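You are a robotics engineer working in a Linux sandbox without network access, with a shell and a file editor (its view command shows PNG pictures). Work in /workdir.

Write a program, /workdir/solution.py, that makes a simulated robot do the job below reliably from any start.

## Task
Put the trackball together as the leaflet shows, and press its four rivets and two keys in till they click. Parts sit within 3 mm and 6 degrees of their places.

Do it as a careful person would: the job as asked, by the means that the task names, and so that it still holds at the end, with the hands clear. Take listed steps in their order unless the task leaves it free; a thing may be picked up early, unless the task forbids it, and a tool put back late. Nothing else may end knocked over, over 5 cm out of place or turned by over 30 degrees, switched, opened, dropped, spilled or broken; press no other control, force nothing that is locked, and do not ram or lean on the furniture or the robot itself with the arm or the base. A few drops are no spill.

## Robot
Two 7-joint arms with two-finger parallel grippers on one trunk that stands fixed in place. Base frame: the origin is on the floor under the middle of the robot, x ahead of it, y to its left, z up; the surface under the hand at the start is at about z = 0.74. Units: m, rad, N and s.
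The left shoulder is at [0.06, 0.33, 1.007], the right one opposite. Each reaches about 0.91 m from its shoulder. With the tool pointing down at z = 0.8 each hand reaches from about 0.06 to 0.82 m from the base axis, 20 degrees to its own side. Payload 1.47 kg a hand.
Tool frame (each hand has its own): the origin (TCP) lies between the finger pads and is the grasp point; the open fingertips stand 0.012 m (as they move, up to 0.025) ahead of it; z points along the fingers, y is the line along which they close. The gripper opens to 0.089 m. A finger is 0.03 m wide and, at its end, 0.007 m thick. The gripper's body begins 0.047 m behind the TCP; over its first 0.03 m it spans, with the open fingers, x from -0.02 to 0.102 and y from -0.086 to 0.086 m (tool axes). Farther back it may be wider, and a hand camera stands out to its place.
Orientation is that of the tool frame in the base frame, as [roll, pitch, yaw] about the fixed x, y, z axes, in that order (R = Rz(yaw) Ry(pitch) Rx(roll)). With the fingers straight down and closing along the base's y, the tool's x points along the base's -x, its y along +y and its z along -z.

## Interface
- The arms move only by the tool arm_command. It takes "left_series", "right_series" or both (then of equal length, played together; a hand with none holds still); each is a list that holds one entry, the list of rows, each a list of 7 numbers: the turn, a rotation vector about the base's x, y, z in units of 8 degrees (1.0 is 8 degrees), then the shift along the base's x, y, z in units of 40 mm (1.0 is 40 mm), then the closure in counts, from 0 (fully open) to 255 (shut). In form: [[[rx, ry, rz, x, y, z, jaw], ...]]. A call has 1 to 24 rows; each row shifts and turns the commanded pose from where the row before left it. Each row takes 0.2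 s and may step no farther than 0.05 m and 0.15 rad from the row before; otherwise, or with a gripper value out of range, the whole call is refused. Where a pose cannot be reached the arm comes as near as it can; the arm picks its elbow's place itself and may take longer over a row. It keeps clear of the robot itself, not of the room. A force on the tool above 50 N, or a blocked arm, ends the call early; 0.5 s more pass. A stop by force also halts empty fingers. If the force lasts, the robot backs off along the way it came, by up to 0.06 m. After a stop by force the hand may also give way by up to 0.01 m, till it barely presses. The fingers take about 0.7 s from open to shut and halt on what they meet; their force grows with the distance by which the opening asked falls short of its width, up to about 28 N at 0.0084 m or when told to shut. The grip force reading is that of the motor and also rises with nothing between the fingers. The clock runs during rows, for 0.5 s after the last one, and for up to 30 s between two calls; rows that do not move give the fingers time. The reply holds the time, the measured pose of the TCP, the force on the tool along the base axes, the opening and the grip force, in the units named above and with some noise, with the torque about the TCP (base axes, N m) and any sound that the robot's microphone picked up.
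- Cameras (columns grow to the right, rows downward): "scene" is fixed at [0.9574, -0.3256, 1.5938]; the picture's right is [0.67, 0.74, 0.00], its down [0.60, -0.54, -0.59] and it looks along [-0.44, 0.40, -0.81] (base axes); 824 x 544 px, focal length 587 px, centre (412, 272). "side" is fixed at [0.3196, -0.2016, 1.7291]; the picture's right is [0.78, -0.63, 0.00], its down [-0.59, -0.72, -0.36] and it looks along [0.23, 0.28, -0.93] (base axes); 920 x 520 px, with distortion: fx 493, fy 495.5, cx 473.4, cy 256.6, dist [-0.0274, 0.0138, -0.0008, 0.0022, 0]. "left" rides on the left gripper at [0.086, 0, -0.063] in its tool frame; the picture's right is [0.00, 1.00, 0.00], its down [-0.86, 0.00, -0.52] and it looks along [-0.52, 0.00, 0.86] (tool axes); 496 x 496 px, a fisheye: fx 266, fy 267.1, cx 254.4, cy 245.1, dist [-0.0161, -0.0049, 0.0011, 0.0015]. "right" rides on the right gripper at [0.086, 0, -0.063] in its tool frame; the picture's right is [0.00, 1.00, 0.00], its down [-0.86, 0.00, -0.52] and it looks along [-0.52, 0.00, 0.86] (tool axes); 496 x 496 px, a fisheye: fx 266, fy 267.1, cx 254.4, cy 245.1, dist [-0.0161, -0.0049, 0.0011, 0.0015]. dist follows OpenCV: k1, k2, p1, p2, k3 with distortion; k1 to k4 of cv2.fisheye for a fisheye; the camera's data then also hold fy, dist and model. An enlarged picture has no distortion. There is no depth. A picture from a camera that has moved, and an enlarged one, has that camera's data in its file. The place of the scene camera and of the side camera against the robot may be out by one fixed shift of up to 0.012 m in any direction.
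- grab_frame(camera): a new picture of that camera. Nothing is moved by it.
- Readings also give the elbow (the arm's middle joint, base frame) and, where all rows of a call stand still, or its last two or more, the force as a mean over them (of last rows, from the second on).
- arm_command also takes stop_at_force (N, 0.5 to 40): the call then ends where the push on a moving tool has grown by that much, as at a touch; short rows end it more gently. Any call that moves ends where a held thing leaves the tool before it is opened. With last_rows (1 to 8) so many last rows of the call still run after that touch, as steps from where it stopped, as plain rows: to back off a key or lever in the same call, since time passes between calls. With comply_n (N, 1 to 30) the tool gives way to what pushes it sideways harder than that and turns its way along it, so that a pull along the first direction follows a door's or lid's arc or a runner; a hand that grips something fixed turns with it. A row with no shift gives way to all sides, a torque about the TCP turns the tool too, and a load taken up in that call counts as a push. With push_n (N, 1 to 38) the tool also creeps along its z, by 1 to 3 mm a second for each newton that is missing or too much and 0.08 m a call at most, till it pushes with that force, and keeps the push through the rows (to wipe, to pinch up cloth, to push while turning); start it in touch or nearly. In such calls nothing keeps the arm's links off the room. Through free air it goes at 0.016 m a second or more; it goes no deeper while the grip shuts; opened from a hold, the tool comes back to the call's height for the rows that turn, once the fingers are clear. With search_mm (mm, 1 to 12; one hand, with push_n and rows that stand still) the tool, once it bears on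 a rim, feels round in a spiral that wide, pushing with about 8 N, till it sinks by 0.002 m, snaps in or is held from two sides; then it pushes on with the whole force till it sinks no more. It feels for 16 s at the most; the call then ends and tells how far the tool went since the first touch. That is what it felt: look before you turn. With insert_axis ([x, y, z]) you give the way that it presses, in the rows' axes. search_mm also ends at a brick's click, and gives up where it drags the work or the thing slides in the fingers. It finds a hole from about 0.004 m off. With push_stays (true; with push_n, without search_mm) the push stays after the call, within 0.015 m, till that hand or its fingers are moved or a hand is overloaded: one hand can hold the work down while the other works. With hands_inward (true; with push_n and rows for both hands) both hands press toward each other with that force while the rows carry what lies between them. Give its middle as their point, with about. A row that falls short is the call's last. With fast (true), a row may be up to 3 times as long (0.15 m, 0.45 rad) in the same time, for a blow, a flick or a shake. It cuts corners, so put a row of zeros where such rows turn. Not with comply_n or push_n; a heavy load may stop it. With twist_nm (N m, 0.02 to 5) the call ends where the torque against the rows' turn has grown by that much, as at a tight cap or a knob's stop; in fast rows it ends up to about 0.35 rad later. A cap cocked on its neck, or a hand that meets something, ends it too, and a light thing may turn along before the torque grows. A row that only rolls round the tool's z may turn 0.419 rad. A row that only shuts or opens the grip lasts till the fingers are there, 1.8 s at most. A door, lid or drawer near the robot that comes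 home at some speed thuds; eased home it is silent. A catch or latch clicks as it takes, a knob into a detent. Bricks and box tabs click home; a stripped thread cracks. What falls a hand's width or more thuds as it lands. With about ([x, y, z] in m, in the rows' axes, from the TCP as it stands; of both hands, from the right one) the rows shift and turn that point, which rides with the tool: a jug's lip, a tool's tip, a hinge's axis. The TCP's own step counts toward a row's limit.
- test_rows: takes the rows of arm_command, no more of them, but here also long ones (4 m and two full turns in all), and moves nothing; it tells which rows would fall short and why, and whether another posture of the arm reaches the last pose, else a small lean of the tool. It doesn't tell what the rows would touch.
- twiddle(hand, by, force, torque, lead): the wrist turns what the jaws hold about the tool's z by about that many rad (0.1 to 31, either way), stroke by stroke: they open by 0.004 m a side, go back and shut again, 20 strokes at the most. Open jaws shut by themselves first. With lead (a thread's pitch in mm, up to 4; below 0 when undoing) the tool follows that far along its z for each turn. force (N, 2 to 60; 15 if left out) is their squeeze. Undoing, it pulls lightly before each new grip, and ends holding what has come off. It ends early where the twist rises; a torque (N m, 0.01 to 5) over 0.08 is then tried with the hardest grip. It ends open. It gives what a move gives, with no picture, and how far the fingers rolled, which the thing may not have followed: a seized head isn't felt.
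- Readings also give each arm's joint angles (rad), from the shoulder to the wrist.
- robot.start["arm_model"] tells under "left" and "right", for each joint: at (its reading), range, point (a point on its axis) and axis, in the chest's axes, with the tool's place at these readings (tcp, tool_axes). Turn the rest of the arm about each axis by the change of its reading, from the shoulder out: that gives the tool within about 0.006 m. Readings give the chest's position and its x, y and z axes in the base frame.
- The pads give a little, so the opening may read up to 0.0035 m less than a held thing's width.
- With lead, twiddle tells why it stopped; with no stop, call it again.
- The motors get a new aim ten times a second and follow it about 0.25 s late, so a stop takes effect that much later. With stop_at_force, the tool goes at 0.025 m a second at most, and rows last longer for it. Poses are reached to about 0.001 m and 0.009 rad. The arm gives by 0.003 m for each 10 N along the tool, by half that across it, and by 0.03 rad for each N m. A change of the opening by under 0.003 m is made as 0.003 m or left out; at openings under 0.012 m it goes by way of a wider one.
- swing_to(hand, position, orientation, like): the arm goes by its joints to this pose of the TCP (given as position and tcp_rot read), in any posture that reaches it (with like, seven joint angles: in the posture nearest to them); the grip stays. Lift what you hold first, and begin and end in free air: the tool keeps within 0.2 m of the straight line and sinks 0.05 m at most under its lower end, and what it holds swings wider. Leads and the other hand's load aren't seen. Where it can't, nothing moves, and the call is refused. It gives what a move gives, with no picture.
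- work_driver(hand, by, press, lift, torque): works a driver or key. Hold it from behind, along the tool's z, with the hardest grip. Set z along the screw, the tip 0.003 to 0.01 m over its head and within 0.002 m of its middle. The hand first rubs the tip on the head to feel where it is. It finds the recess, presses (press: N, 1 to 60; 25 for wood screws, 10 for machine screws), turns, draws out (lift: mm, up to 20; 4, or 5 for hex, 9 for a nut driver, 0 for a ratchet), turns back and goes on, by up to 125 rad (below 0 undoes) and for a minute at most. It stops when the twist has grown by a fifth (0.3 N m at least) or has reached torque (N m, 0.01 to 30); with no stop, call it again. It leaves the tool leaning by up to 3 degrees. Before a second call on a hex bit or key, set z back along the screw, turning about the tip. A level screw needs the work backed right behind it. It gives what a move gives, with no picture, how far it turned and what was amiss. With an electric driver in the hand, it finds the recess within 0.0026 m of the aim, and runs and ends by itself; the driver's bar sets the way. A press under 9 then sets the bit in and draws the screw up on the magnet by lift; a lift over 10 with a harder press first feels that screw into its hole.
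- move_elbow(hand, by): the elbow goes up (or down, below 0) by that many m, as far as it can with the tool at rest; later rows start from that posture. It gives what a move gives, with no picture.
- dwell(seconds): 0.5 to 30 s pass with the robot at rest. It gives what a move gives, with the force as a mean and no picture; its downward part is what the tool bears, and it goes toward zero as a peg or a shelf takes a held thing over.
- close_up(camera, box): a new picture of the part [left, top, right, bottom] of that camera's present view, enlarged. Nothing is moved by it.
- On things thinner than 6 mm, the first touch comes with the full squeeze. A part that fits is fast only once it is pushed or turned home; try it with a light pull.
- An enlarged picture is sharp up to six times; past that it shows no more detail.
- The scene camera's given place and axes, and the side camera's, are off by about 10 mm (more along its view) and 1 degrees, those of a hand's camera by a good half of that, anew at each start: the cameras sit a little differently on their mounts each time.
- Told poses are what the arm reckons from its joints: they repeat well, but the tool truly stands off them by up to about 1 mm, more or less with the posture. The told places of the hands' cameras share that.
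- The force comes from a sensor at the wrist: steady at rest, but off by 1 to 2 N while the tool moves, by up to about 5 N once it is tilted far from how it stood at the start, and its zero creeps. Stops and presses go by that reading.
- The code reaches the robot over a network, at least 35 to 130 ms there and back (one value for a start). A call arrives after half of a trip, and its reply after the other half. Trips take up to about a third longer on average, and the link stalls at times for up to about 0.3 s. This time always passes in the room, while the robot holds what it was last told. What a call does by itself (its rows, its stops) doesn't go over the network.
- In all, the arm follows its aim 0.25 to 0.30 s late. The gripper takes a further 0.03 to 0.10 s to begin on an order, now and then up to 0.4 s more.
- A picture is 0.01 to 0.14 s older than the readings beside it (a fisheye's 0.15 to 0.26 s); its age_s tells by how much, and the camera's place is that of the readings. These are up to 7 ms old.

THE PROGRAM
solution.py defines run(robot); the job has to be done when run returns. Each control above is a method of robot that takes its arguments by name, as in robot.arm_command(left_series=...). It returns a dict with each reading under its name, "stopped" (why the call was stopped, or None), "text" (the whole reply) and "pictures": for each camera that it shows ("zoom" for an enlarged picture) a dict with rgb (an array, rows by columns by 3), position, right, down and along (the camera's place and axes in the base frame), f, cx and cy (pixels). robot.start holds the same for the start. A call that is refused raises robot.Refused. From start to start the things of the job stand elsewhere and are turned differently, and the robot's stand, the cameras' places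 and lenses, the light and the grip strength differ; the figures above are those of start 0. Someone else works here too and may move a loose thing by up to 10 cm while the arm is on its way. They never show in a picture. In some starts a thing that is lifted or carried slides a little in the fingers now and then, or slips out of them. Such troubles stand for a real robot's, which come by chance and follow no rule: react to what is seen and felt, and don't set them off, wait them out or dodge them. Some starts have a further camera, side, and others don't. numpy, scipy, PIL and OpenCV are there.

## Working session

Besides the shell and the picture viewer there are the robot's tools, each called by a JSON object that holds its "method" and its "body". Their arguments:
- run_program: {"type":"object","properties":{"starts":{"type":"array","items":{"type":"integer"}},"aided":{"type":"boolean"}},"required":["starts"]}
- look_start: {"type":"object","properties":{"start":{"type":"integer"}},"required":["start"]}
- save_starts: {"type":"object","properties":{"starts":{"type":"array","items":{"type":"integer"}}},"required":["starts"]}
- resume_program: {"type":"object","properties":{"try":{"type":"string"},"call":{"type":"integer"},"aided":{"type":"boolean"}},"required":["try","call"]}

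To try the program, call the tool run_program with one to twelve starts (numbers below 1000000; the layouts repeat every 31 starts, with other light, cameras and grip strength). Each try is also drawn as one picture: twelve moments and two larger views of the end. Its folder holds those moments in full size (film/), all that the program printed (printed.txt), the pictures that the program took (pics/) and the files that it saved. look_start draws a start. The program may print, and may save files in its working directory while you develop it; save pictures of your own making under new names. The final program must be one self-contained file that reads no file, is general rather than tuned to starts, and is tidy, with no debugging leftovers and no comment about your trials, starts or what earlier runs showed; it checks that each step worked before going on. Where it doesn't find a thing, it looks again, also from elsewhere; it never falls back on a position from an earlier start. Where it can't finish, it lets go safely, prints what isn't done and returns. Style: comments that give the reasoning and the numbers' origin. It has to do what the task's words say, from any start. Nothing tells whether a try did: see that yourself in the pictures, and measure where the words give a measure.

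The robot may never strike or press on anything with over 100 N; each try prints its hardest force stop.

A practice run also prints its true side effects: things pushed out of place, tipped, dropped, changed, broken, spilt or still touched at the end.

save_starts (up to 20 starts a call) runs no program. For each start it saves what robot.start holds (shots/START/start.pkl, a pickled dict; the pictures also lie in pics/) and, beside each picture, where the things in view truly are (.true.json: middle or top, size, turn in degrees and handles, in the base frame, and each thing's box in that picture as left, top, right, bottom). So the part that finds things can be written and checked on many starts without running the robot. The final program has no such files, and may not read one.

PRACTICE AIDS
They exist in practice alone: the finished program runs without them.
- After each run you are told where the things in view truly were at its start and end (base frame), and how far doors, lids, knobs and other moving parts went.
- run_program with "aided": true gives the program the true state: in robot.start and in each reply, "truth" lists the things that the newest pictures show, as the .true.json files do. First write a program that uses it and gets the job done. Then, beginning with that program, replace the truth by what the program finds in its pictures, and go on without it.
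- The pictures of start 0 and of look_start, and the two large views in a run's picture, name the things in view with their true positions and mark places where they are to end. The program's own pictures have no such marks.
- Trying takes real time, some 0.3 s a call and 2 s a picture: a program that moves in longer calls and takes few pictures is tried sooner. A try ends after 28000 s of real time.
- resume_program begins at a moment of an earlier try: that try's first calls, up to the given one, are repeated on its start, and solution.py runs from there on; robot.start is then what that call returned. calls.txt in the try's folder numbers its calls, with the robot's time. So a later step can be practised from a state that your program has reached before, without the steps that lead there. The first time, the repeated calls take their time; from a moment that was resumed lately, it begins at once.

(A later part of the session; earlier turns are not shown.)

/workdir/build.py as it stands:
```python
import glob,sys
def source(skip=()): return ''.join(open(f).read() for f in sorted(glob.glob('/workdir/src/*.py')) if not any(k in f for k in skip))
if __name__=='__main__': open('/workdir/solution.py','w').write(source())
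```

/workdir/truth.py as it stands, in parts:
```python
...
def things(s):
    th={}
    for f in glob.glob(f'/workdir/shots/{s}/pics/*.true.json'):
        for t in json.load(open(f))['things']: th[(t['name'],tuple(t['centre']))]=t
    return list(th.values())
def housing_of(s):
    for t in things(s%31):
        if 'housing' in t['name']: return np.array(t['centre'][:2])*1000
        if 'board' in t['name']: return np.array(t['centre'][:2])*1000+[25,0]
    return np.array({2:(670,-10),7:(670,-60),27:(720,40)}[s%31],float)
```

```bash
cd /workdir && cat rec.py lib0.py dimfit.py
```

```text
# development: record calibration and survey pictures (aimed by the truth)
import sys,pickle,time; sys.path.insert(0,'/workdir')
import build; exec(build.source())
import lib0
DOWN=np.diag([-1.,1,-1,1])
def run(robot):
    b=lib0.B(robot); TR=robot.start['truth']; H=None
    for t in TR:
        if 'housing' in t['name']: H=np.array(t['centre'][:2])*1000
        if 'board' in t['name']: H=np.array(t['centre'][:2])*1000+[25,0]
    if H is None:
        import truth
        for s in (2,7,27):
            if any(np.allclose(t['centre'],u['centre'],atol=.002) for t in truth.things(s) for u in TR if 'ball' in t['name'] and 'ball' in u['name']): H=truth.housing_of(s)
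    H=np.r_[H,750]; arms={h:Arm(robot.start,h) for h in ('left','right')}
    def go(h,T):
        q=arms[h].postures(T,np.array(b.last[h+'_joint angles']))
        if not len(q): return False
        try: b.last=robot.swing_to(hand=h,position=list(T[:3,3]/1000),orientation=list(Rotation.from_matrix(T[:3,:3]).as_euler('xyz')),like=list(q[0]))
        except robot.Refused as e: print('refused',h,e); return False
        return True
    def station(h,target,yaw,lean,off,dist):
        a=arms[h]; az=np.degrees(np.arctan2(*(target-a.shoulder)[1::-1]))
        for extra in range(0,45,5):
            out=turn(Z,az); R=out@turn(Y,-extra)@turn(Z,yaw)@turn(Y,-lean)@DOWN
            d=R[:3,:3]@[-np.sin(np.radians(off)),0,np.cos(np.radians(off))]
            T=pose(target-d*dist-R[:3,:3]@[86,0,-63],R[:3,:3])
            if a.spare_reach(T)>12 and go(h,T): b.last=robot.dwell(seconds=.8); return True
        print('no station',h,yaw); return False
    def snap(h,p,r,tag): lib0.snap(b,h,p/1000,r/1000,tag); b.log[-1][1]['q']=b.last[h+'_joint angles']
    park=lambda h:pose([300,430*(1 if h=='left' else -1),1050])@turn(Z,60 if h=='left' else -60)@DOWN
    go('right',park('right'))
    for h,s in (('left',1),('right',-1)):
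        for k,(yaw,lean,off,dist) in enumerate(((25,12,20,300),(90,0,15,270),(180,-18,18,270))):
            if station(h,H+[0,0,20],s*yaw,lean,off,dist): snap(h,H+[0,0,20],135 if k==0 else 110,'housing')
            if k==0:
                c=lib0.camnow(b,h); b.zoom(h,[100,180,400,480],'fingers'); b.log[-1][1].update(tool=b.pose(h),hand=h,gap=b.last[h+'_finger_gap'])
        for k,(yaw,lean,off,dist,cen) in enumerate(((180,-25,10,340,(20,s*290)),(75,12,10,340,(-40,s*170)))):
            if station(h,H+[*cen,0],s*yaw,lean,off,dist):
                for x in (-125,100):
                    for y in (105,325): snap(h,H+[x,s*y,0],135,f'survey{k}')
        go(h,park(h))
    c=robot.start['pictures']['scene']; u=lib0.proj(c,(H+[0,0,20])/1000)[0]
    b.zoom('scene',[int(u[0]-90),int(u[1]-60),int(u[0]+90),int(u[1]+60)],'scene')
    seen={t['name']+str(t['centre']):t for t in TR}
    pickle.dump((b.log,list(seen.values()),H),open('log.pkl','wb'))
    print('done',b.last['time_s'])
import numpy as np, pickle
from scipy.spatial.transform import Rotation as Rot
DOWN=np.array([[-1.,0,0],[0,1,0],[0,0,-1]])
def Rz(a): return Rot.from_euler('z',a,degrees=True).as_matrix()
def Ry(a): return Rot.from_euler('y',a,degrees=True).as_matrix()
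def Rx(a): return Rot.from_euler('x',a,degrees=True).as_matrix()
CAM=np.array([0.086,0,-0.063]); ALONG=np.array([-0.519,0,0.855])
class B:
    def __init__(s,robot):
        s.r=robot; s.last=robot.start; s.jaw={'left':0,'right':0}; s.log=[]
    def pose(s,h):
        return np.array(s.last[h+'_position']),Rot.from_euler('xyz',s.last[h+'_tcp_rot']).as_matrix()
    def rows(s,h,p,R,jaw=None,step=0.04,turn=0.14):
        p0,R0=s.pose(h); jaw=s.jaw[h] if jaw is None else jaw
        d=np.array(p)-p0; w=Rot.from_matrix(R@R0.T).as_rotvec()
        n=int(max(1,np.ceil(np.linalg.norm(d)/step),np.ceil(np.linalg.norm(w)/turn)))
        return [list(np.degrees(w)/8/n)+list(d/0.04/n)+[jaw]]*n
    def move(s,h,p,R=None,jaw=None,step=0.04,**k):
        if R is None: R=s.pose(h)[1]
        rows=s.rows(h,p,R,jaw,step)
        if jaw is not None: s.jaw[h]=jaw
        for i in range(0,len(rows),24):
            s.last=s.r.arm_command(**{h+'_series':[rows[i:i+24]]},**k)
            if s.last['stopped']: print('STOP',s.last['stopped']); break
        return s.last
    def view(s,h,target,R,dist):
        cam=np.array(target)-R@ALONG*dist
        return s.move(h,cam-R@CAM,R)
    def zoom(s,cam,box,tag=''):
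        r=s.r.close_up(camera=cam,box=box); p=r['pictures']['zoom']; s.log.append((tag,p)); return p
    def zoom_at(s,cam,pt,half,tag=''):
        f=s.r.grab_frame(camera=cam)['pictures'][cam]
        u=proj(f,np.array([pt]))[0]
        return s.zoom(cam,[int(u[0]-half),int(u[1]-half),int(u[0]+half),int(u[1]+half)],tag)
def proj(c,P):
    d=np.atleast_2d(P)-c['position']; x=d@c['right']; y=d@c['down']; z=d@c['along']
    fy=c.get('fy',c['f'])
    if c.get('model')=='fisheye':
        r=np.hypot(x,y); t=np.arctan2(r,z); k=c['dist']
        td=t*(1+k[0]*t**2+k[1]*t**4+k[2]*t**6+k[3]*t**8); s=td/np.maximum(r,1e-12)
        return np.c_[c['cx']+c['f']*x*s,c['cy']+fy*y*s]
    return np.c_[c['cx']+c['f']*x/z,c['cy']+fy*y/z]
from kin0 import Arm
import time
CAMAX=np.array([[0,1,0],[-0.855,0,-0.519],[-0.519,0,0.855]]).T  # columns right, down, along in tool axes
def campose(target,d,dist,down):
    d=np.array(d,float); d/=np.linalg.norm(d); dn=np.array(down,float); dn-=d*(dn@d); dn/=np.linalg.norm(dn)
    Rc=np.c_[np.cross(dn,d),dn,d]; R=Rot.from_matrix(Rc@CAMAX.T).as_matrix()
    return np.array(target)-d*dist-R@CAM,R
def swing(b,h,p,R):
    a=Arm(b.r.start,h); q0=np.array(b.last[h+'_joint angles'])
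    seeds=np.tile(q0,(9,1)); seeds[1:]=[0,0.3,0,1.5,0,1.2,0]; seeds[1:,6]=np.linspace(-2.8,2.8,8)
    q,e=a.ik(np.array(p),R,seeds); c=e*1e4+np.abs(q-q0)@[1,1,1,1,1,1,.3]; i=c.argmin()
    if e[i]>1e-3: print('no ik',p,e[i]); return False
    t=time.time()
    try: b.last=b.r.swing_to(hand=h,position=list(map(float,p)),orientation=list(Rot.from_matrix(R).as_euler('xyz')),like=list(q[i]))
    except b.r.Refused as ex: print('refused',ex); return False
    print('swing',np.round(q[i],2),b.last[h+'_joint angles'],np.round(np.array(b.last[h+'_position'])-p,4),b.last['time_s'],b.last['stopped'],round(time.time()-t,2))
    return True
def camnow(b,h):
    c=dict(b.r.start['pictures'][h]); R0=Rot.from_euler('xyz',b.r.start[h+'_tcp_rot']).as_matrix(); p0=np.array(b.r.start[h+'_position'])
    p,R=b.pose(h); M=R@R0.T
    c['position']=p+M@(c['position']-p0)
    for k in ('right','down','along'): c[k]=M@c[k]
    return c
def snap(b,h,pt,rad,tag):
    c=camnow(b,h); u=proj(c,pt)[0]; half=max(41,266*rad/np.linalg.norm(pt-c['position']))
    u=np.clip(u,half,495-half)
    p=b.zoom(h,[int(u[0]-half),int(u[1]-half),int(u[0]+half),int(u[1]+half)],tag); p['tool']=b.pose(h); p['hand']=h; p['pt']=np.array(pt); p['gap']=b.last[h+'_finger_gap']
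def toolview(b,h,pt,yaw,lean,off,dist):
    # off: angle of the sight line from the tool's z
    R=Rz(yaw)@Ry(-lean)@DOWN
    d=R@np.array([-np.sin(np.radians(off)),0,np.cos(np.radians(off))])
    return swing(b,h,np.array(pt)-d*dist-R@CAM,R)
# development: fit model dimensions and poses to zoomed pictures
import pickle,sys
from scipy.optimize import least_squares
COLOURS=[None,'black','white','steel','orange','green','yellow','blue','red','grey','tan']
exec(open('src/a_geom.py').read()); exec(open('src/b_solid.py').read())
np.set_printoptions(precision=2,suppress=True,linewidth=170)
class V:
    def __init__(s,c,x=np.zeros(6)):
        s.T=pose(c['position']*1000,Rotation.from_matrix(np.c_[c['right'],c['down'],c['along']]).as_matrix()); s.c=c
        s.Rt=c['tool'][1]; s.rgb=c['rgb']; s.log=np.log(c['rgb'].astype('f4')+12); s.T0=s.T; s.set(x)
    def set(s,x): s.T=nudge(s.T0,np.r_[s.Rt@x[:3],s.Rt@x[3:]/200])
    def project(s,P,T=None):
        q=apply(inv(s.T if T is None else T),P); return q[...,:2]/q[...,2:]*s.c['f']+[s.c['cx']-.5,s.c['cy']-.5]
    def peaks(s,P,A,reach):
        u=s.project(P); t=s.project(P+.5*unit(np.cross(A,P-s.T[:3,3])))-u; a=s.project(P+.5*A)-u
        n=unit(np.c_[-t[:,1],t[:,0]]); k=(n*a).sum(1)*2; n*=np.sign(k)[:,None]; k=abs(k)
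        st=max(.7/np.median(k),reach/14); S=np.arange(-16,17)*st
        im=cv2.GaussianBlur(s.log,(0,0),max(.7,.7*st*np.median(k)))
        pr=0
        for o in (-1,0,1):
            g=(u[:,None]+o*t[:,None]+S[None,:,None]*(n*k[:,None])[:,None]).astype('f4'); pr=pr+cv2.remap(im,g[...,0],g[...,1],cv2.INTER_LINEAR,borderMode=cv2.BORDER_REPLICATE)/3
        G=norm(pr[:,2:]-pr[:,:-2],axis=2); m=G[:,1:-1]; pk=(m>G[:,:-2])&(m>=G[:,2:])
        sub=np.clip(.5*(G[:,2:]-G[:,:-2])/np.maximum(2*m-G[:,2:]-G[:,:-2],1e-6),-.5,.5)
        ok=(u>3).all(1)&(u<492).all(1)
        return u,n/k[:,None],S[2:-2]+sub*st,pk*m**2/(m**2+.12**2)*ok[:,None]
def draw(v,sol,T,sz=496):
    im=(255*(v.rgb/255.)**.7).astype('u1'); P=apply(T,sol.outline(apply(inv(T),v.T[:3,3]))[0])
    for u in v.project(P): cv2.circle(im,tuple(np.round(u*16).astype(int)),14,(255,0,255),-1,cv2.LINE_AA,4)
    return cv2.resize(im,(sz,sz),interpolation=cv2.INTER_AREA)
def sheet(ims,out,cols):
    while len(ims)%cols: ims.append(ims[0]*0)
    cv2.imwrite(out,np.vstack([np.hstack(ims[i:i+cols]) for i in range(0,len(ims),cols)])[...,::-1])
def joint(make,d,items,sched,free=True,step=1.5,prior=.05,fixed=()):
    """items: list of [T, views]; d: dict of dims. Edge points ride with their prism in scaled coordinates."""
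    keys=[k for k in d if k not in fixed] if free else []; d=dict(d); d0=dict(d)
    for reach in sched:
        pr=make(d); sol=Solid(pr,step); alt=[make({**d,k:d[k]+.1}) for k in keys]; rows=[];SS=[];GG=[]
        for i,(T,views) in enumerate(items):
            for v in views:
                p,a,_,_=sol.outline(apply(inv(T),v.T[:3,3])); P=apply(T,p); u,n,S,G=v.peaks(P,a@T[:3,:3].T,reach)
                J=np.zeros((len(p),6*len(items)+len(keys)))
                for j in range(6): J[:,6*i+j]=((v.project(apply(nudge(T,np.eye(6)[j]*(.1 if j<3 else .1/sol.radius)),p))-u)*n).sum(1)/.1
                if keys:
                    def sc(q):
                        l=np.abs(apply(inv(q.T),p)); return np.abs(q.distance(p))+(np.minimum(np.abs(l[:,2]-q.half[2]),.3)*.01)+(0 if q.edges else 9)-.01*q.hole
                    own=np.argmin([sc(q) for q in pr],0)
                    for j,al in enumerate(alt):
                        p2=p.copy()
                        for k in set(own): p2[own==k]=apply(al[k].T,apply(inv(pr[k].T),p[own==k])/pr[k].half*al[k].half)
                        J[:,6*len(items)+j]=((v.project(apply(T,p2))-u)*n).sum(1)/.1
                rows.append(J);SS.append(S);GG.append(G)
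        J=np.vstack(rows);S=np.vstack(SS);G=np.vstack(GG); x=np.zeros(J.shape[1]); lam=np.r_[np.full(6*len(items),.02),np.full(len(keys),prior)]
        off=np.r_[np.zeros(6*len(items)),[d0[k]-d[k] for k in keys]]
        for sg in reach*np.array([.5,.5,.4,.4,.3,.3,.25,.25]):
            w=G*np.exp(-.5*((S-(J@x)[:,None])/sg)**2); t=(w*S).sum(1)/(w.sum(1)+1e-9); c=w.sum(1)/(w.sum(1)+.3)
            x=np.linalg.solve(J.T@(J*c[:,None])+np.diag(lam),J.T@(c*t)+np.r_[np.zeros(6*len(items)),lam[6*len(items):]]*off)
        for i,it in enumerate(items): it[0]=nudge(it[0],x[6*i:6*i+6]/[1,1,1,sol.radius,sol.radius,sol.radius])
        for j,k in enumerate(keys): d[k]+=x[6*len(items)+j]
    r=(t-J@x); print('rms',np.sqrt((c*r*r).sum()/c.sum()).round(3),'support',c.mean().round(2))
    return d
```

View /workdir/start0/pics/000_scene.png

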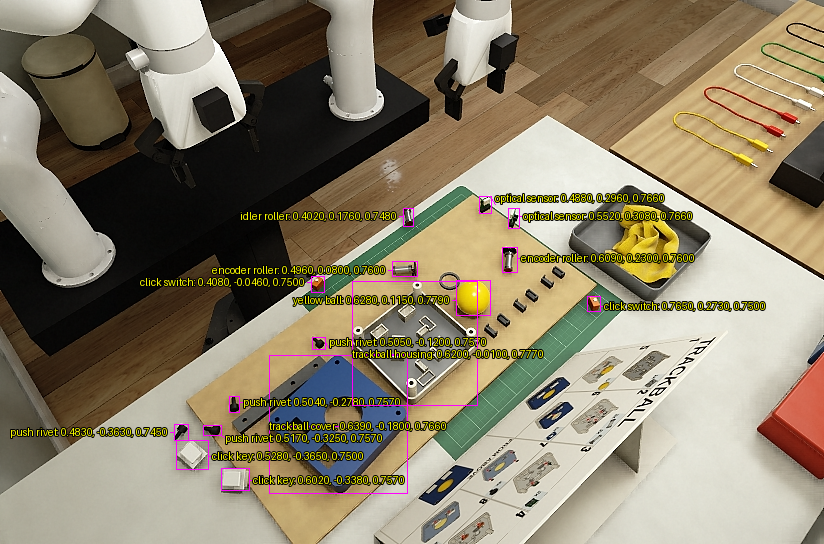

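```bash
cd /workdir && head -c 9000 summ.txt; ls -la runs runs/009_start6 runs/009_start6/pics | head -80; ls v | head -100; cat fith2.py
```

```text
== start 0 ['scene', 'right', 'left', 'side'] [0.4598, 0.2725, 1.0067] [0.3715, -0.1234, 1.0696] 16
    click key [0.528, -0.365, 0.75] [0.036, 0.028, 0.02] 11.0 0 [0.74, 0.76] 
    click key [0.602, -0.338, 0.757] [0.036, 0.028, 0.02] -139.0 24 [0.738, 0.775] 
    click switch [0.408, -0.046, 0.75] [0.02, 0.012, 0.02] 105.0 0 [0.74, 0.76] 
    click switch [0.765, 0.273, 0.75] [0.02, 0.012, 0.02] -31.0 0 [0.74, 0.76] 
    encoder roller [0.496, 0.08, 0.76] [0.041, 0.026, 0.026] 46.0 7 [0.745, 0.776] 
    encoder roller [0.609, 0.23, 0.76] [0.041, 0.026, 0.026] 129.0 7 [0.745, 0.776] 
    idler roller [0.402, 0.176, 0.748] [0.034, 0.016, 0.016] -35.0 112 [0.738, 0.758] 
    optical sensor [0.488, 0.296, 0.766] [0.022, 0.014, 0.032] -100.0 0 [0.75, 0.782] 
    optical sensor [0.552, 0.308, 0.766] [0.022, 0.014, 0.032] 116.0 0 [0.75, 0.782] 
    push rivet [0.483, -0.363, 0.745] [0.014, 0.014, 0.023] -111.0 73 [0.734, 0.757] 
    push rivet [0.504, -0.278, 0.757] [0.014, 0.014, 0.023] -119.0 90 [0.749, 0.765] 
    push rivet [0.505, -0.12, 0.757] [0.014, 0.014, 0.023] -86.0 90 [0.749, 0.765] 
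    push rivet [0.517, -0.325, 0.757] [0.014, 0.014, 0.023] -52.0 90 [0.749, 0.765] 
    trackball cover [0.639, -0.18, 0.766] [0.15, 0.146, 0.033] 6.0 0 [0.75, 0.783] 
    trackball housing [0.62, -0.01, 0.777] [0.15, 0.146, 0.054] -90.0 0 [0.75, 0.804] 
    yellow ball [0.628, 0.115, 0.779] [0.057, 0.057, 0.057] 12.0 0 [0.75, 0.807] 
== start 1 ['scene', 'right', 'left', 'side'] [0.3567, 0.1619, 1.091] [0.4278, -0.1771, 1.0775] 16
    click key [0.504, -0.282, 0.76] [0.036, 0.028, 0.02] 141.0 0 [0.75, 0.77] 
    click key [0.664, -0.146, 0.76] [0.036, 0.028, 0.02] -121.0 0 [0.75, 0.77] 
    click switch [0.551, 0.299, 0.76] [0.02, 0.012, 0.02] -150.0 0 [0.75, 0.77] 
    click switch [0.722, -0.007, 0.76] [0.02, 0.012, 0.02] -18.0 0 [0.75, 0.77] 
    encoder roller [0.475, 0.231, 0.76] [0.041, 0.026, 0.026] 77.0 7 [0.745, 0.776] 
    encoder roller [0.773, 0.248, 0.75] [0.041, 0.026, 0.026] 98.0 7 [0.735, 0.766] 
    idler roller [0.557, 0.091, 0.758] [0.034, 0.016, 0.016] -6.0 0 [0.75, 0.766] 
    optical sensor [0.733, 0.032, 0.766] [0.022, 0.014, 0.032] 12.0 0 [0.75, 0.782] 
    optical sensor [0.738, -0.046, 0.766] [0.022, 0.014, 0.032] -91.0 0 [0.75, 0.782] 
    push rivet [0.509, -0.144, 0.757] [0.014, 0.014, 0.023] 113.0 90 [0.75, 0.764] 
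    push rivet [0.521, -0.359, 0.745] [0.014, 0.014, 0.023] 81.0 73 [0.734, 0.757] 
    push rivet [0.58, -0.177, 0.757] [0.014, 0.014, 0.023] -120.0 90 [0.75, 0.764] 
    push rivet [0.602, -0.124, 0.757] [0.014, 0.014, 0.023] -11.0 90 [0.75, 0.764] 
    trackball cover [0.667, -0.317, 0.766] [0.15, 0.146, 0.033] -56.0 0 [0.75, 0.783] 
    trackball housing [0.62, -0.01, 0.777] [0.15, 0.146, 0.054] -90.0 0 [0.75, 0.804] 
    yellow ball [0.499, -0.075, 0.779] [0.057, 0.057, 0.057] -82.0 0 [0.75, 0.807] 
== start 2 ['scene', 'right', 'left', 'side'] [0.3799, 0.0948, 1.0959] [0.3781, -0.2665, 1.0723] 15
    click key [0.529, -0.154, 0.76] [0.036, 0.028, 0.02] -177.0 0 [0.75, 0.77] 
    click key [0.535, -0.25, 0.76] [0.036, 0.028, 0.02] -90.0 0 [0.75, 0.77] 
    click switch [0.506, -0.079, 0.76] [0.02, 0.012, 0.02] 173.0 0 [0.75, 0.77] 
    click switch [0.628, 0.249, 0.76] [0.02, 0.012, 0.02] -36.0 0 [0.75, 0.77] 
    encoder roller [0.556, 0.131, 0.76] [0.041, 0.026, 0.026] -137.0 7 [0.745, 0.776] 
    encoder roller [0.622, 0.11, 0.761] [0.041, 0.026, 0.026] 123.0 57 [0.741, 0.781] 
    idler roller [0.474, 0.076, 0.748] [0.034, 0.016, 0.016] 69.0 0 [0.74, 0.756] 
    optical sensor [0.549, 0.22, 0.766] [0.022, 0.014, 0.032] 97.0 0 [0.75, 0.782] 
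    optical sensor [0.551, 0.285, 0.766] [0.022, 0.014, 0.032] -175.0 0 [0.75, 0.782] 
    push rivet [0.529, -0.295, 0.757] [0.014, 0.014, 0.023] 31.0 90 [0.749, 0.765] 
    push rivet [0.566, -0.366, 0.746] [0.014, 0.014, 0.023] 38.0 72 [0.735, 0.756] 
    push rivet [0.608, -0.327, 0.757] [0.014, 0.014, 0.023] 72.0 90 [0.749, 0.765] 
    push rivet [0.636, -0.356, 0.746] [0.014, 0.014, 0.023] 34.0 72 [0.735, 0.756] 
    trackball cover [0.717, -0.213, 0.766] [0.15, 0.146, 0.033] 79.0 0 [0.75, 0.783] 
    yellow ball [0.544, -0.01, 0.779] [0.057, 0.057, 0.057] 176.0 0 [0.75, 0.807] 
== start 3 ['scene', 'right', 'left', 'side'] [0.4399, 0.3026, 0.9959] [0.4613, -0.0337, 1.0086] 16
    click key [0.51, -0.244, 0.755] [0.036, 0.028, 0.02] 134.0 19 [0.739, 0.772] 
    click key [0.51, -0.13, 0.76] [0.036, 0.028, 0.02] -126.0 0 [0.75, 0.77] 
    click switch [0.576, 0.261, 0.76] [0.02, 0.012, 0.02] -72.0 0 [0.75, 0.77] 
    click switch [0.738, 0.285, 0.76] [0.02, 0.012, 0.02] -140.0 0 [0.75, 0.77] 
    encoder roller [0.462, 0.417, 0.755] [0.041, 0.026, 0.026] -42.0 22 [0.735, 0.774] 
    encoder roller [0.551, 0.351, 0.76] [0.041, 0.026, 0.026] -161.0 7 [0.745, 0.776] 
    idler roller [0.405, 0.073, 0.748] [0.034, 0.016, 0.016] -47.0 130 [0.737, 0.759] 
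    optical sensor [0.454, 0.058, 0.766] [0.022, 0.014, 0.032] -10.0 0 [0.75, 0.782] 
    optical sensor [0.464, 0.322, 0.766] [0.022, 0.014, 0.032] -133.0 0 [0.75, 0.782] 
    push rivet [0.489, -0.182, 0.757] [0.014, 0.014, 0.023] -61.0 90 [0.749, 0.765] 
    push rivet [0.495, -0.022, 0.757] [0.014, 0.014, 0.023] -54.0 90 [0.749, 0.765] 
    push rivet [0.577, -0.028, 0.757] [0.014, 0.014, 0.023] 53.0 90 [0.749, 0.765] 
    push rivet [0.67, -0.009, 0.757] [0.014, 0.014, 0.023] 74.0 90 [0.749, 0.765] 
    trackball cover [0.657, -0.166, 0.766] [0.15, 0.146, 0.033] 67.0 0 [0.75, 0.783] 
    trackball housing [0.62, 0.09, 0.777] [0.15, 0.146, 0.054] -90.0 0 [0.75, 0.804] 
    yellow ball [0.496, 0.212, 0.779] [0.057, 0.057, 0.057] -61.0 0 [0.75, 0.807] 
== start 4 ['scene', 'right', 'left', 'side'] [0.4318, 0.1666, 1.0732] [0.3996, -0.2334, 1.047] 16
    click key [0.535, -0.23, 0.76] [0.036, 0.028, 0.02] -90.0 0 [0.75, 0.77] 
    click key [0.647, -0.4, 0.753] [0.036, 0.028, 0.02] -38.0 22 [0.739, 0.768] 
    click switch [0.804, 0.144, 0.755] [0.02, 0.012, 0.02] 143.0 38 [0.74, 0.77] 
    click switch [0.821, 0.204, 0.75] [0.02, 0.012, 0.02] 9.0 0 [0.74, 0.76] 
    encoder roller [0.605, 0.323, 0.751] [0.041, 0.026, 0.026] 114.0 105 [0.732, 0.769] 
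    encoder roller [0.654, 0.233, 0.76] [0.041, 0.026, 0.026] 80.0 7 [0.745, 0.776] 
    idler roller [0.632, 0.064, 0.76] [0.034, 0.016, 0.016] 128.0 31 [0.747, 0.774] 
    optical sensor [0.474, 0.094, 0.747] [0.022, 0.014, 0.032] -130.0 75 [0.736, 0.758] 
    optical sensor [0.768, 0.11, 0.766] [0.022, 0.014, 0.032] -88.0 0 [0.75, 0.782] 
    push rivet [0.541, -0.177, 0.757] [0.014, 0.014, 0.023] -63.0 90 [0.749, 0.765] 
    push rivet [0.567, -0.265, 0.757] [0.014, 0.014, 0.023] -91.0 90 [0.749, 0.765] 
    push rivet [0.594, -0.39, 0.751] [0.014, 0.014, 0.023] -86.0 180 [0.74, 0.763] 
    push rivet [0.702, -0.368, 0.757] [0.014, 0.014, 0.023] -46.0 90 [0.749, 0.765] 
    trackball cover [0.695, -0.25, 0.766] [0.15, 0.146, 0.033] -171.0 0 [0.75, 0.783] 
    trackball kit board [0.645, -0.06, 0.752] [0.64, 0.3, 0.025] -90.0 0 [0.74, 0.765] 
    yellow ball [0.542, -0.092, 0.779] [0.057, 0.057, 0.057] 88.0 0 [0.75, 0.807] 
== start 5 ['scene', 'right', 'left', 'side'] [0.4135, 0.2085, 1.0446] [0.3778, -0.1038, 1.0955] 16
    click key [0.586, -0.304, 0.753] [0.036, 0.028, 0.02] 17.0 76 [0.737, 0.769] 
    click key [0.742, -0.301, 0.753] [0.036, 0.028, 0.02] 14.0 76 [0.737, 0.769] 
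    click switch [0.607, 0.218, 0.76] [0.02, 0.012, 0.02] 170.0 0 [0.75, 0.77] 
    click switch [0.835, 0.202, 0.76] [0.02, 0.012, 0.02] 9.0 0 [0.75, 0.77] 
    encoder roller [0.542, 0.187, 0.755] [0.041, 0.026, 0.026] 7.0 22 [0.735, 0.774] 
    encoder roller [0.604, 0.141, 0.76] [0.041, 0.026, 0.026] 108.0 7 [0.745, 0.776] 
    idler roller [0.571, 0.302, 0.758] [0.034, 0.016, 0.016] -79.0 0 [0.75, 0.766] 
    optical sensor [0.602, 0.027, 0.766] [0.022, 0.014, 0.032] -33.0 0 [0.75, 0.782] 
    optical sensor [0.858, 0.286, 0.756] [0.022, 0.014, 0.032] 59.0 0 [0.74, 0.772] 
    push rivet [0.589, -0.109, 0.757] [0.014, 0.014, 0.023] -8.0 90 [0.75, 0.764] 
    push rivet [0.604, -0.051, 0.757] [0.014, 0.014, 0.023] 178.0 90 [0.75, 0.764] 
    push rivet [0.606, -0.189, 0.757] [0.014, 0.014, 0.023] -54.0 90 [0.75, 0.764] 
    push rivet [0.64, -0.071, 0.757] [0.014, 0.014, 0.023] -152.0 90 [0.75, 0.764] 
    trackball cover [0.75, -0.165, 0.766] [0.15, 0.146, 0.033] -90.0 0 [0.75, 0.783] 
    trackball kit board [0.695, 0.04, 0.752] [0.64, 0.3, 0.025] -90.0 0 [0.74, 0.765] 
    yellow ball [0.721, 0.317, 0.779] [0.057, 0.057, 0.057] -67.0 0 [0.75, 0.807] 
== start 6 ['scene', 'right', 'left', 'side'] [0.4859, 0.2223, 0.9979] [0.4301, -0.1717, 1.0625] 16
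    click key [0.599, -0.193, 0.76] [0.036, 0.028, 0.02] -158.0 0 [0.75, 0.77] 
    click key [0.643, -0.314, 0.75] [0.036, 0.028, 0.02] -15.0 0 [0.74, 0.76] 
    click switch [0.58, 0.042, 0.76] [0.02, 0.012, 0.02] 109.0 0 [0.75, 0.77] 
    click switch [0.825, 0.262, 0.76] [0.02, 0.012, 0.02] -9.0 0 [0.75, 0.77] 
    encoderuns:
total 40
drwxr-xr-x 10 agent agent 4096 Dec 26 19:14 .
drwxr-xr-x  9 agent agent 4096 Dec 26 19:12 ..
drwxr-xr-x  4 agent agent 4096 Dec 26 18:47 003_start5
drwxr-xr-x  4 agent agent 4096 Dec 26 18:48 004_start5
drwxr-xr-x  3 agent agent 4096 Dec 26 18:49 005_start5
drwxr-xr-x  4 agent agent 4096 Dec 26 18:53 006_start14
drwxr-xr-x  4 agent agent 4096 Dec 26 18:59 007_start14
drwxr-xr-x  4 agent agent 4096 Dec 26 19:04 008_start14
drwxr-xr-x  4 agent agent 4096 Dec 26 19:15 009_start29
drwxr-xr-x  4 agent agent 4096 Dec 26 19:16 009_start6

runs/009_start6:
total 19824
drwxr-xr-x  4 agent agent     4096 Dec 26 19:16 .
drwxr-xr-x 10 agent agent     4096 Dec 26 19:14 ..
-rw-r--r--  1 agent agent      866 Jan  1  1970 calls.txt
drwxr-xr-x  2 agent agent     4096 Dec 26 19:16 film
-rw-r--r--  1 agent agent  1189894 Jan  1  1970 film.png
-rw-r--r--  1 agent agent 19076037 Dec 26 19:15 log.pkl
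drwxr-xr-x  2 agent agent     4096 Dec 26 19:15 pics
-rw-r--r--  1 agent agent       10 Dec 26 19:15 printed.txt
-rw-r--r--  1 agent agent     2885 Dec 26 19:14 solution.py

runs/009_start6/pics:
total 10940
drwxr-xr-x 2 agent agent   4096 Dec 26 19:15 .
drwxr-xr-x 4 agent agent   4096 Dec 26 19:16 ..
-rw-r--r-- 1 agent agent    273 Jan  1  1970 000_left.json
-rw-r--r-- 1 agent agent 393758 Jan  1  1970 000_left.png
-rw-r--r-- 1 agent agent    272 Jan  1  1970 000_right.json
-rw-r--r-- 1 agent agent 331408 Jan  1  1970 000_right.png
-rw-r--r-- 1 agent agent    197 Jan  1  1970 000_scene.json
-rw-r--r-- 1 agent agent 577488 Jan  1  1970 000_scene.png
-rw-r--r-- 1 agent agent    277 Jan  1  1970 000_side.json
-rw-r--r-- 1 agent agent 711527 Jan  1  1970 000_side.png
-rw-r--r-- 1 agent agent    195 Jan  1  1970 005_zoom.json
-rw-r--r-- 1 agent agent 379124 Jan  1  1970 005_zoom.png
-rw-r--r-- 1 agent agent    195 Jan  1  1970 006_zoom.json
-rw-r--r-- 1 agent agent 394228 Jan  1  1970 006_zoom.png
-rw-r--r-- 1 agent agent    199 Jan  1  1970 009_zoom.json
-rw-r--r-- 1 agent agent 399624 Jan  1  1970 009_zoom.png
-rw-r--r-- 1 agent agent    198 Jan  1  1970 013_zoom.json
-rw-r--r-- 1 agent agent 398637 Jan  1  1970 013_zoom.png
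-rw-r--r-- 1 agent agent    196 Jan  1  1970 016_zoom.json
-rw-r--r-- 1 agent agent 371027 Jan  1  1970 016_zoom.png
-rw-r--r-- 1 agent agent    198 Jan  1  1970 017_zoom.json
-rw-r--r-- 1 agent agent 351967 Jan  1  1970 017_zoom.png
-rw-r--r-- 1 agent agent    195 Jan  1  1970 018_zoom.json
-rw-r--r-- 1 agent agent 401192 Jan  1  1970 018_zoom.png
-rw-r--r-- 1 agent agent    193 Jan  1  1970 019_zoom.json
-rw-r--r-- 1 agent agent 371131 Jan  1  1970 019_zoom.png
-rw-r--r-- 1 agent agent    195 Jan  1  1970 023_zoom.json
-rw-r--r-- 1 agent agent 385220 Jan  1  1970 023_zoom.png
-rw-r--r-- 1 agent agent    195 Jan  1  1970 024_zoom.json
-rw-r--r-- 1 agent agent 364876 Jan  1  1970 024_zoom.png
-rw-r--r-- 1 agent agent    195 Jan  1  1970 025_zoom.json
-rw-r--r-- 1 agent agent 429628 Jan  1  1970 025_zoom.png
-rw-r--r-- 1 agent agent    195 Jan  1  1970 026_zoom.json
-rw-r--r-- 1 agent agent 393543 Jan  1  1970 026_zoom.png
-rw-r--r-- 1 agent agent    198 Jan  1  1970 031_zoom.json
-rw-r--r-- 1 agent agent 323605 Jan  1  1970 031_zoom.png
-rw-r--r-- 1 agent agent    197 Jan  1  1970 032_zoom.json
-rw-r--r-- 1 agent agent 336401 Jan  1  1970 032_zoom.png
-rw-r--r-- 1 agent agent    195 Jan  1  1970 035_zoom.json
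-rw-r--r-- 1 agent agent 337535 Jan  1  1970 035_zoom.png
-rw-r--r-- 1 agent agent    202 Jan  1  1970 039_zoom.json
-rw-r--r-- 1 agent agent 339946 Jan  1  1970 039_zoom.png
-rw-r--r-- 1 agent agent    202 Jan  1  1970 043_zoom.json
-rw-r--r-- 1 agent agent 317196 Jan  1  1970 043_zoom.png
-rw-r--r-- 1 agent agent    202 Jan  1  1970 044_zoom.json
-rw-r--r-- 1 agent agent 293139 Jan  1  1970 044_zoom.png
-rw-r--r-- 1 agent agent    201 Jan  1  1970 045_zoom.json
-rw-r--r-- 1 agent agent 349160 Jan  1  1970 045_zoom.png
-rw-r--r-- 1 agent agent    202 Jan  1  1970 046_zoom.json
-rw-r--r-- 1 agent agent 284412 Jan  1  1970 046_zoom.png
-rw-r--r-- 1 agent agent    199 Jan  1  1970 049_zoom.json
-rw-r--r-- 1 agent agent 320530 Jan  1  1970 049_zoom.png
-rw-r--r-- 1 agent agent    199 Jan  1  1970 050_zoom.json
m0.png
m1.png
m2.png
src=open('fith.py').read().split('items=')[0]; exec(src)
d,Ts=pickle.load(open('hfit.pkl','rb'))
items=[[shift(570,89,754.6),[V(L[i][1],x) for i in range(b,b+5)]] for b in range(0,30,5)]
joint(housing,d,items,(4,3,2,1.5),False,2)
d=joint(housing,d,items,(1.5,1,1,.7,.7,.5,.5),True,2,fixed=('swf',))
print({k:round(float(v),2) for k,v in d.items()})
def mount(items):
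    obs=[(v[0],inv(v[0].T)@T) for T,v in items]
    def res(y):
        r=[]
        for v,C in obs:
            v.set(y[:6]); g=gap_between(nudge(shift(570,90,750),y[6:]/[1,1,1,200,200,200]),v.T@C); r+=list(g*[1,1,1,100,100,100])
        return np.array(r)
    o=least_squares(res,np.zeros(12)); print(o.x); print(res(o.x).reshape(-1,6)); return o.x[:6]
xl=mount(items)
R=[c for t,c in L if t=='housingR']
best=[]
sol=Solid(housing(d),3)
its=[]
for c in R:
    v=V(c); bs=[]
    for dx in itertools.product((-6,-3,0,3,6),repeat=3):
        T=shift(570,90,750)@shift(*dx); p,a,_,_=sol.outline(apply(inv(T),v.T[:3,3])); u,n,S,G=v.peaks(apply(T,p),a,4); bs.append(((G*np.exp(-.5*(S/1.2)**2)).sum(),dx))
    its.append([shift(570,90,750)@shift(*max(bs)[1]),[v]])
joint(housing,d,its,(4,4,3,3,2,2,1.5,1),False,2)
sheet([draw(v[0],sol,T,330) for T,v in its],'v/m0.png',5)
xr=mount(its)
pickle.dump((d,xl,xr),open('hfit2.pkl','wb'))
```

```bash
cd /workdir && cat > t1.py <<'E'
import pickle,numpy as np,cv2,truth,collections
L,TR,H=pickle.load(open('runs/009_start29/log.pkl','rb'))
ims=[c['rgb'] for t,c in L if t.startswith('survey')]
ims=[cv2.resize(i,(400,400),interpolation=cv2.INTER_AREA) for i in ims[:16]]
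cv2.imwrite('v/m0.png',np.vstack([np.hstack(ims[i:i+4]) for i in range(0,16,4)])[...,::-1])
D=collections.defaultdict(list)
for s in range(31):
    h=truth.housing_of(s)
    for t in truth.things(s): D[t['name']].append(np.r_[np.array(t['centre'])*1000-[*h,750],np.array(t['centre'][:2])*1000])
for k,v in D.items(): v=np.array(v); print(k,len(v),v.min(0).round(),v.max(0).round(), sorted(collections.Counter(v[:,2].round().astype(int).tolist()).items()))
print(collections.Counter(tuple(truth.housing_of(s).round()) for s in range(31)))
print(truth.things(0)[0])
E
python3 t1.py
```

```text
encoder roller 62 [-216.  -51.    0.  404.  -61.] [198. 407.  13. 901. 447.] [(0, 4), (1, 8), (5, 9), (6, 8), (7, 1), (8, 1), (10, 29), (11, 1), (13, 1)]
idler roller 31 [-218.  -70.   -2.  370. -130.] [131. 347.  10. 851. 416.] [(-2, 10), (3, 3), (4, 1), (8, 16), (10, 1)]
optical sensor 62 [-213.  -36.   -3.  359.  -46.] [157. 338.  16. 858. 426.] [(-3, 5), (1, 3), (6, 7), (7, 1), (16, 46)]
click switch 62 [-225.  -78.   -4.  379. -115.] [151. 343.  10. 835. 353.] [(-4, 4), (0, 16), (4, 1), (5, 1), (10, 40)]
yellow ball 31 [-203.  -88.   19.  367. -197.] [157. 313.  29. 827. 394.] [(19, 6), (29, 25)]
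trackball cover 31 [  19. -307.   16.  600. -317.] [  63. -169.   16.  777.  -79.] [(16, 31)]
push rivet 124 [-164. -391.   -5.  428. -501.] [ 85. -87.  11. 733.  -9.] [(-5, 15), (-4, 12), (-3, 3), (0, 1), (1, 4), (7, 85), (11, 4)]
click key 62 [-142. -368.    0.  435. -420.] [ 44. -92.  10. 742.  -6.] [(0, 12), (3, 4), (5, 1), (7, 2), (10, 43)]
trackball housing 20 [  0.   0.  27. 570. -60.] [  0.   0.  27. 670.  90.] [(27, 20)]
trackball kit board 8 [ -25.    0.    2.  595. -110.] [-25.   0.   2. 695.  90.] [(2, 8)]
Counter({(np.float64(620.0), np.float64(-10.0)): 6, (np.float64(670.0), np.float64(-60.0)): 4, (np.float64(620.0), np.float64(40.0)): 4, (np.float64(720.0), np.float64(40.0)): 3, (np.float64(620.0), np.float64(90.0)): 2, (np.float64(720.0), np.float64(90.0)): 2, (np.float64(620.0), np.float64(-60.0)): 2, (np.float64(570.0), np.float64(40.0)): 2, (np.float64(670.0), np.float64(-10.0)): 1, (np.float64(570.0), np.float64(-10.0)): 1, (np.float64(570.0), np.float64(90.0)): 1, (np.float64(670.0), np.float64(-110.0)): 1, (np.float64(570.0), np.float64(-60.0)): 1, (np.float64(720.0), np.float64(-60.0)): 1})
{'name': 'encoder roller', 'centre': [0.609, 0.23, 0.76], 'size': [0.041, 0.026, 0.026], 'yaw': 129.0, 'tilt': 7, 'foot_top_z': [0.745, 0.776], 'box': [211, 262, 241, 287]}
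```

View /workdir/v/m0.png

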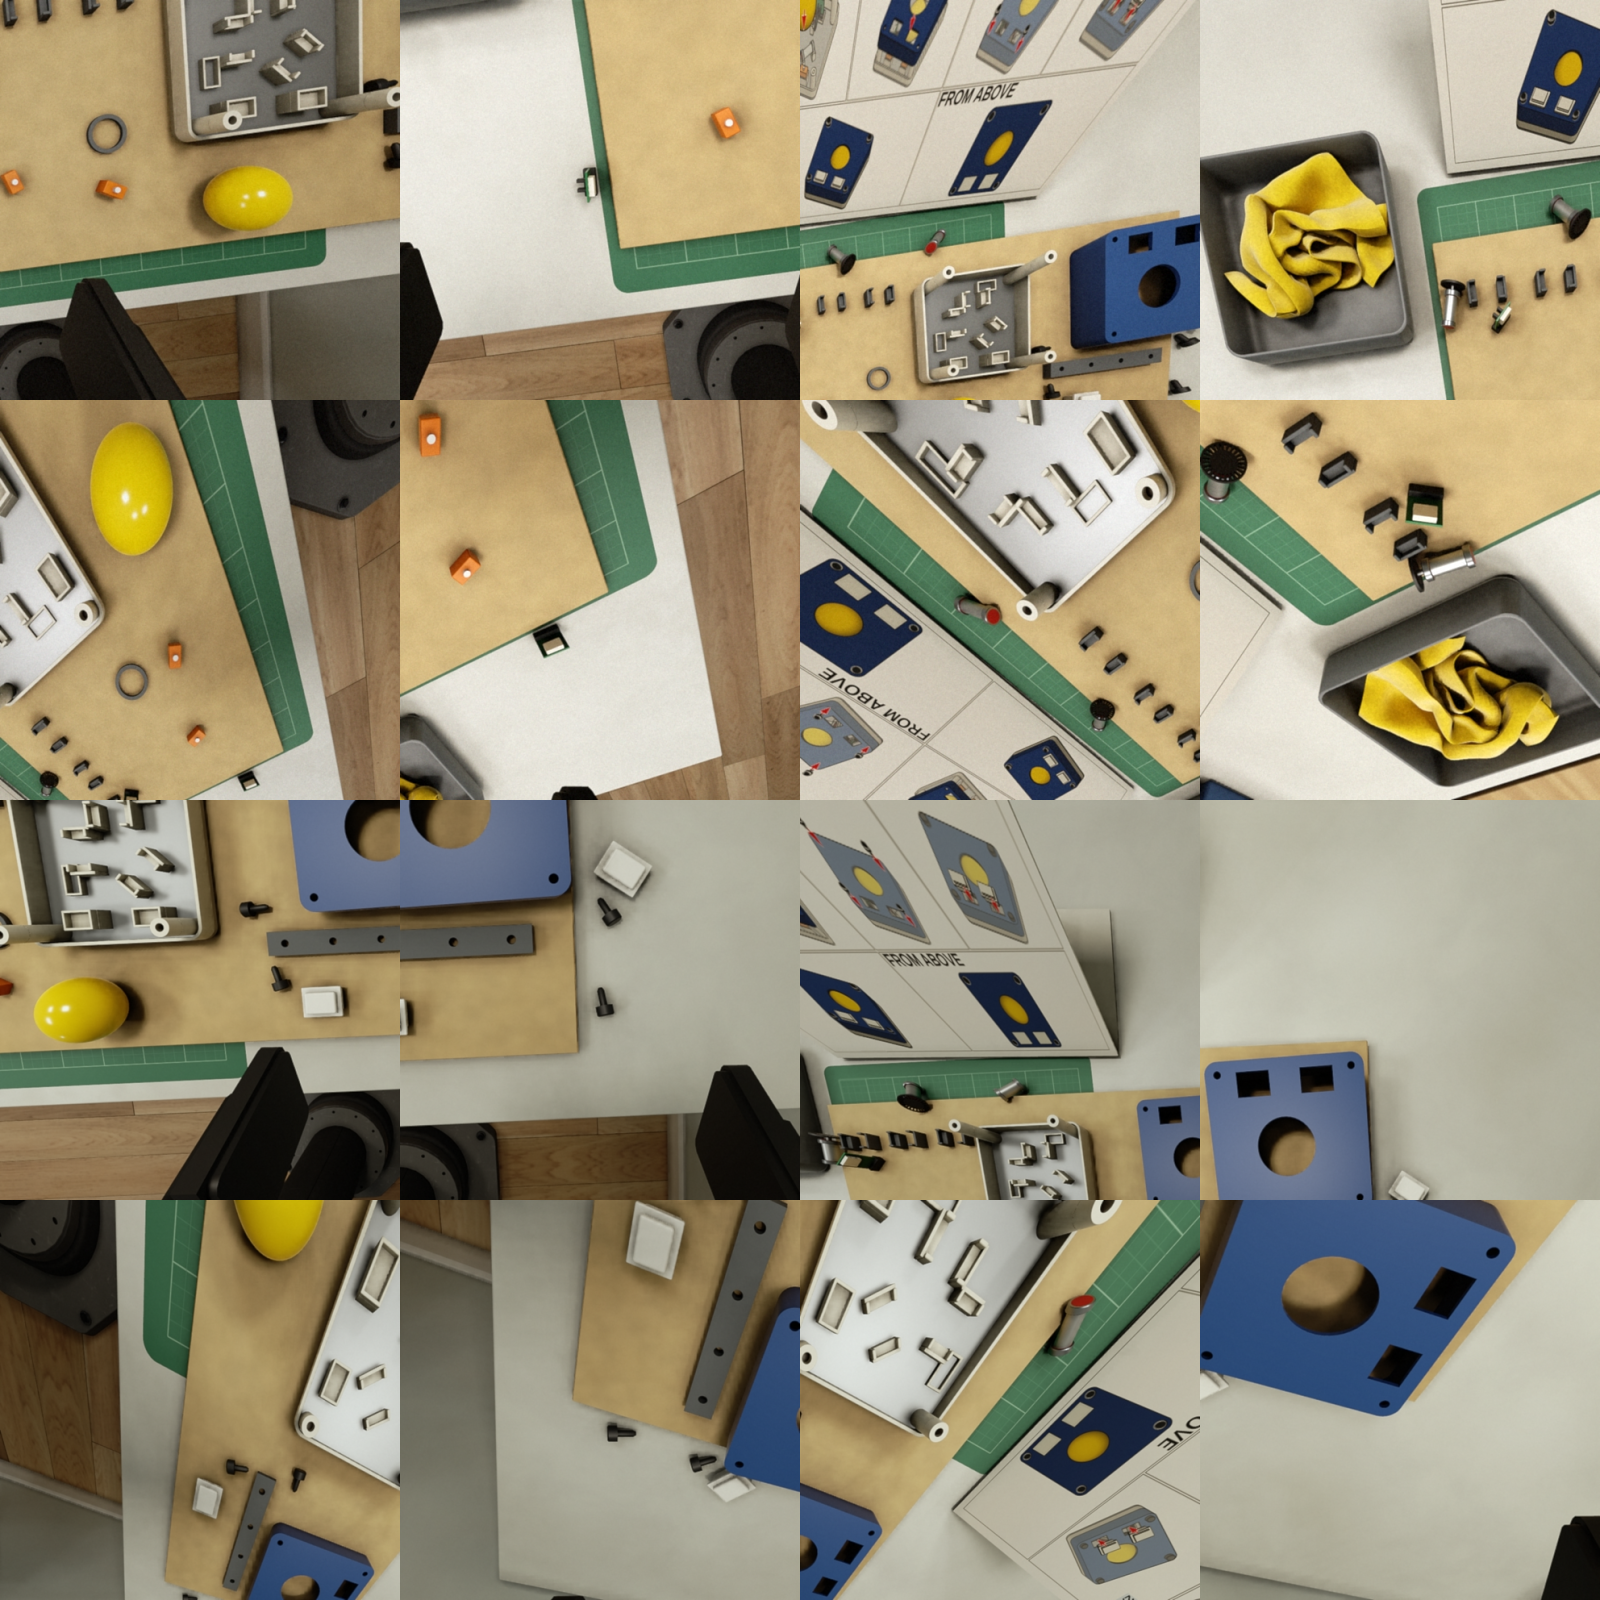

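```bash
cd /workdir && python3 - <<'E'
import pickle,numpy as np,cv2
L,TR,H=pickle.load(open('runs/009_start29/log.pkl','rb'))
c=L[0][1]; print({k:(v if k!='rgb' else v.shape) for k,v in c.items()})
S=pickle.load(open('shots/0/start.pkl','rb')); print({k:v for k,v in S.items() if k not in('pictures','arm_model','text')}); print({k:(v if k!='rgb' else v.shape) for k,v in S['pictures']['left'].items()}); print(S['arm_model']['left']['range'])
for t in TR: print(t['name'],np.round(np.array(t['centre'])*1000-H),t['yaw'],t['tilt'])
import glob
L=pickle.load(open(glob.glob('runs/007_start14/*.pkl')[0],'rb'))
L=L[0] if isinstance(L,tuple) else L
print([t for t,c in L])
ims=[cv2.resize(c['rgb'],(300,300),interpolation=cv2.INTER_AREA) for t,c in L if 'idler' in t or 'enc' in t][:15]
while len(ims)%5: ims.append(ims[0]*0)
cv2.imwrite('v/m0.png',np.vstack([np.hstack(ims[i:i+5]) for i in range(0,len(ims),5)])[...,::-1])
E
```

```text
{'position': array([ 0.562 , -0.0451,  1.0258]), 'right': array([ 0.0958,  0.9954, -0.0011]), 'down': array([ 0.7263, -0.0691,  0.6839]), 'along': array([ 0.6807, -0.0664, -0.7296]), 'f': 425.7, 'cx': 247.4, 'cy': 367.6, 'age_s': 0.21, 'rgb': (496, 496, 3), 'tool': (array([ 0.6585, -0.0541,  0.9807]), array([[-9.73978784e-01,  9.55689427e-02,  2.05504028e-01],
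       [ 9.33898541e-02,  9.95422644e-01, -2.03001040e-02],
       [-2.06503422e-01, -5.79879428e-04, -9.78445706e-01]])), 'hand': 'left', 'pt': array([ 0.72, -0.06,  0.77]), 'gap': 0.0888, 'q': [0.599, 0.768, 0.003, 0.948, -0.108, 1.244, -2.609]}
{'stopped': None, 'time_s': 0.0, 'left_position': [0.4598, 0.2725, 1.0067], 'left_tcp_rot': [-3.141, 0.001, 3.142], 'left_ft_force': [0.0, 0.0, 0.0], 'left_torque': [0.0, 0.0, 0.0], 'left_finger_gap': 0.0887, 'left_grasp_force': 0.0, 'left_joint angles': [1.443, -0.606, -1.056, 2.152, -0.534, 1.351, -2.539], 'left_elbow': [0.0869, 0.4801, 1.2631], 'right_position': [0.3715, -0.1234, 1.0696], 'right_tcp_rot': [-3.141, 0.001, -3.14], 'right_ft_force': [0.0, 0.0, 0.0], 'right_torque': [0.0, 0.0, 0.0], 'right_finger_gap': 0.0887, 'right_grasp_force': 0.1, 'right_joint angles': [1.082, -0.394, -0.403, 2.1, -0.154, 1.408, -2.41], 'right_elbow': [0.0462, -0.3999, 1.2961], 'chest position': [0.0001, 0.0001, 1.0068], 'chest axes': [[1.0, 0.0004, 0.0], [-0.0004, 1.0, 0.0], [0.0, 0.0, 1.0]]}
{'position': array([0.3736, 0.272 , 1.0703]), 'right': array([0.0012, 1.    , 0.001 ]), 'down': array([ 0.8547, -0.0015,  0.5193]), 'along': array([ 5.193e-01,  3.000e-04, -8.547e-01]), 'f': 266.0, 'cx': 254.4, 'cy': 245.1, 'fy': 267.1, 'dist': array([-0.0161, -0.0049,  0.0011,  0.0015]), 'model': 'fisheye', 'age_s': 0.241, 'rgb': (496, 496, 3)}
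[[-3.05433, 3.05433], [-2.02458, 2.05949], [-3.05433, 3.05433], [-0.05236, 3.15905], [-3.05433, 3.05433], [-1.65806, 3.10669], [-3.05433, 3.05433]]
encoder roller [129. 179.   5.] -151.0 22
encoder roller [ 55. 310.  10.] -16.0 7
idler roller [131.  36.   3.] -46.0 20
optical sensor [-119.  338.    6.] 176.0 0
optical sensor [ 35. 261.  16.] 136.0 0
click switch [-87. 229.  10.] 20.0 0
click switch [-107.  138.   10.] 61.0 0
yellow ball [-129.   33.   29.] 51.0 0
trackball cover [  21. -239.   16.] 92.0 0
push rivet [-134. -341.   -4.] 9.0 72
push rivet [-112. -128.    7.] 105.0 90
push rivet [ -47. -114.    7.] 5.0 90
push rivet [ -61. -346.   -5.] 116.0 73
click key [-135. -170.   10.] -90.0 0
click key [ -31. -358.    0.] 55.0 0
trackball kit board [-25.   0.   2.] -90.0 0
['housing', 'housing', 'housing', 'housing', 'housing', 'housing', 'housing', 'housing', 'housing', 'housing', 'housing', 'housing', 'housing', 'housing', 'housing', 'housing', 'housing', 'housing', 'housing', 'housing', 'housing', 'housing', 'housing', 'housing', 'housing', 'housing', 'housing', 'housing', 'housing', 'housing', 'housing', 'housing', 'housing', 'housing', 'housing', 'encoder roller1', 'idler roller2', 'optical sensor4', 'optical sensor3', 'click switch5', 'click switch6', 'yellow ball7', 'encoder roller1', 'idler roller2', 'optical sensor4', 'optical sensor3', 'click switch5', 'click switch6', 'yellow ball7', 'idler roller2', 'optical sensor4', 'click switch5', 'click switch6', 'yellow ball7', 'encoder roller0', 'encoder roller1', 'idler roller2', 'optical sensor4', 'optical sensor3', 'click switch5', 'yellow ball7', 'trackball cover0', 'push rivet2', 'push rivet3', 'push rivet1', 'push rivet4', 'click key5', 'trackball cover0', 'push rivet1', 'push rivet4', 'click key6', 'push rivet2',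 'push rivet3', 'click key5', 'push rivet1', 'push rivet4', 'click key6', 'push rivet2', 'push rivet3', 'click key5', 'trackball cover0', 'push rivet1', 'push rivet4', 'click key6', 'push rivet2', 'push rivet3', 'click key5']
```

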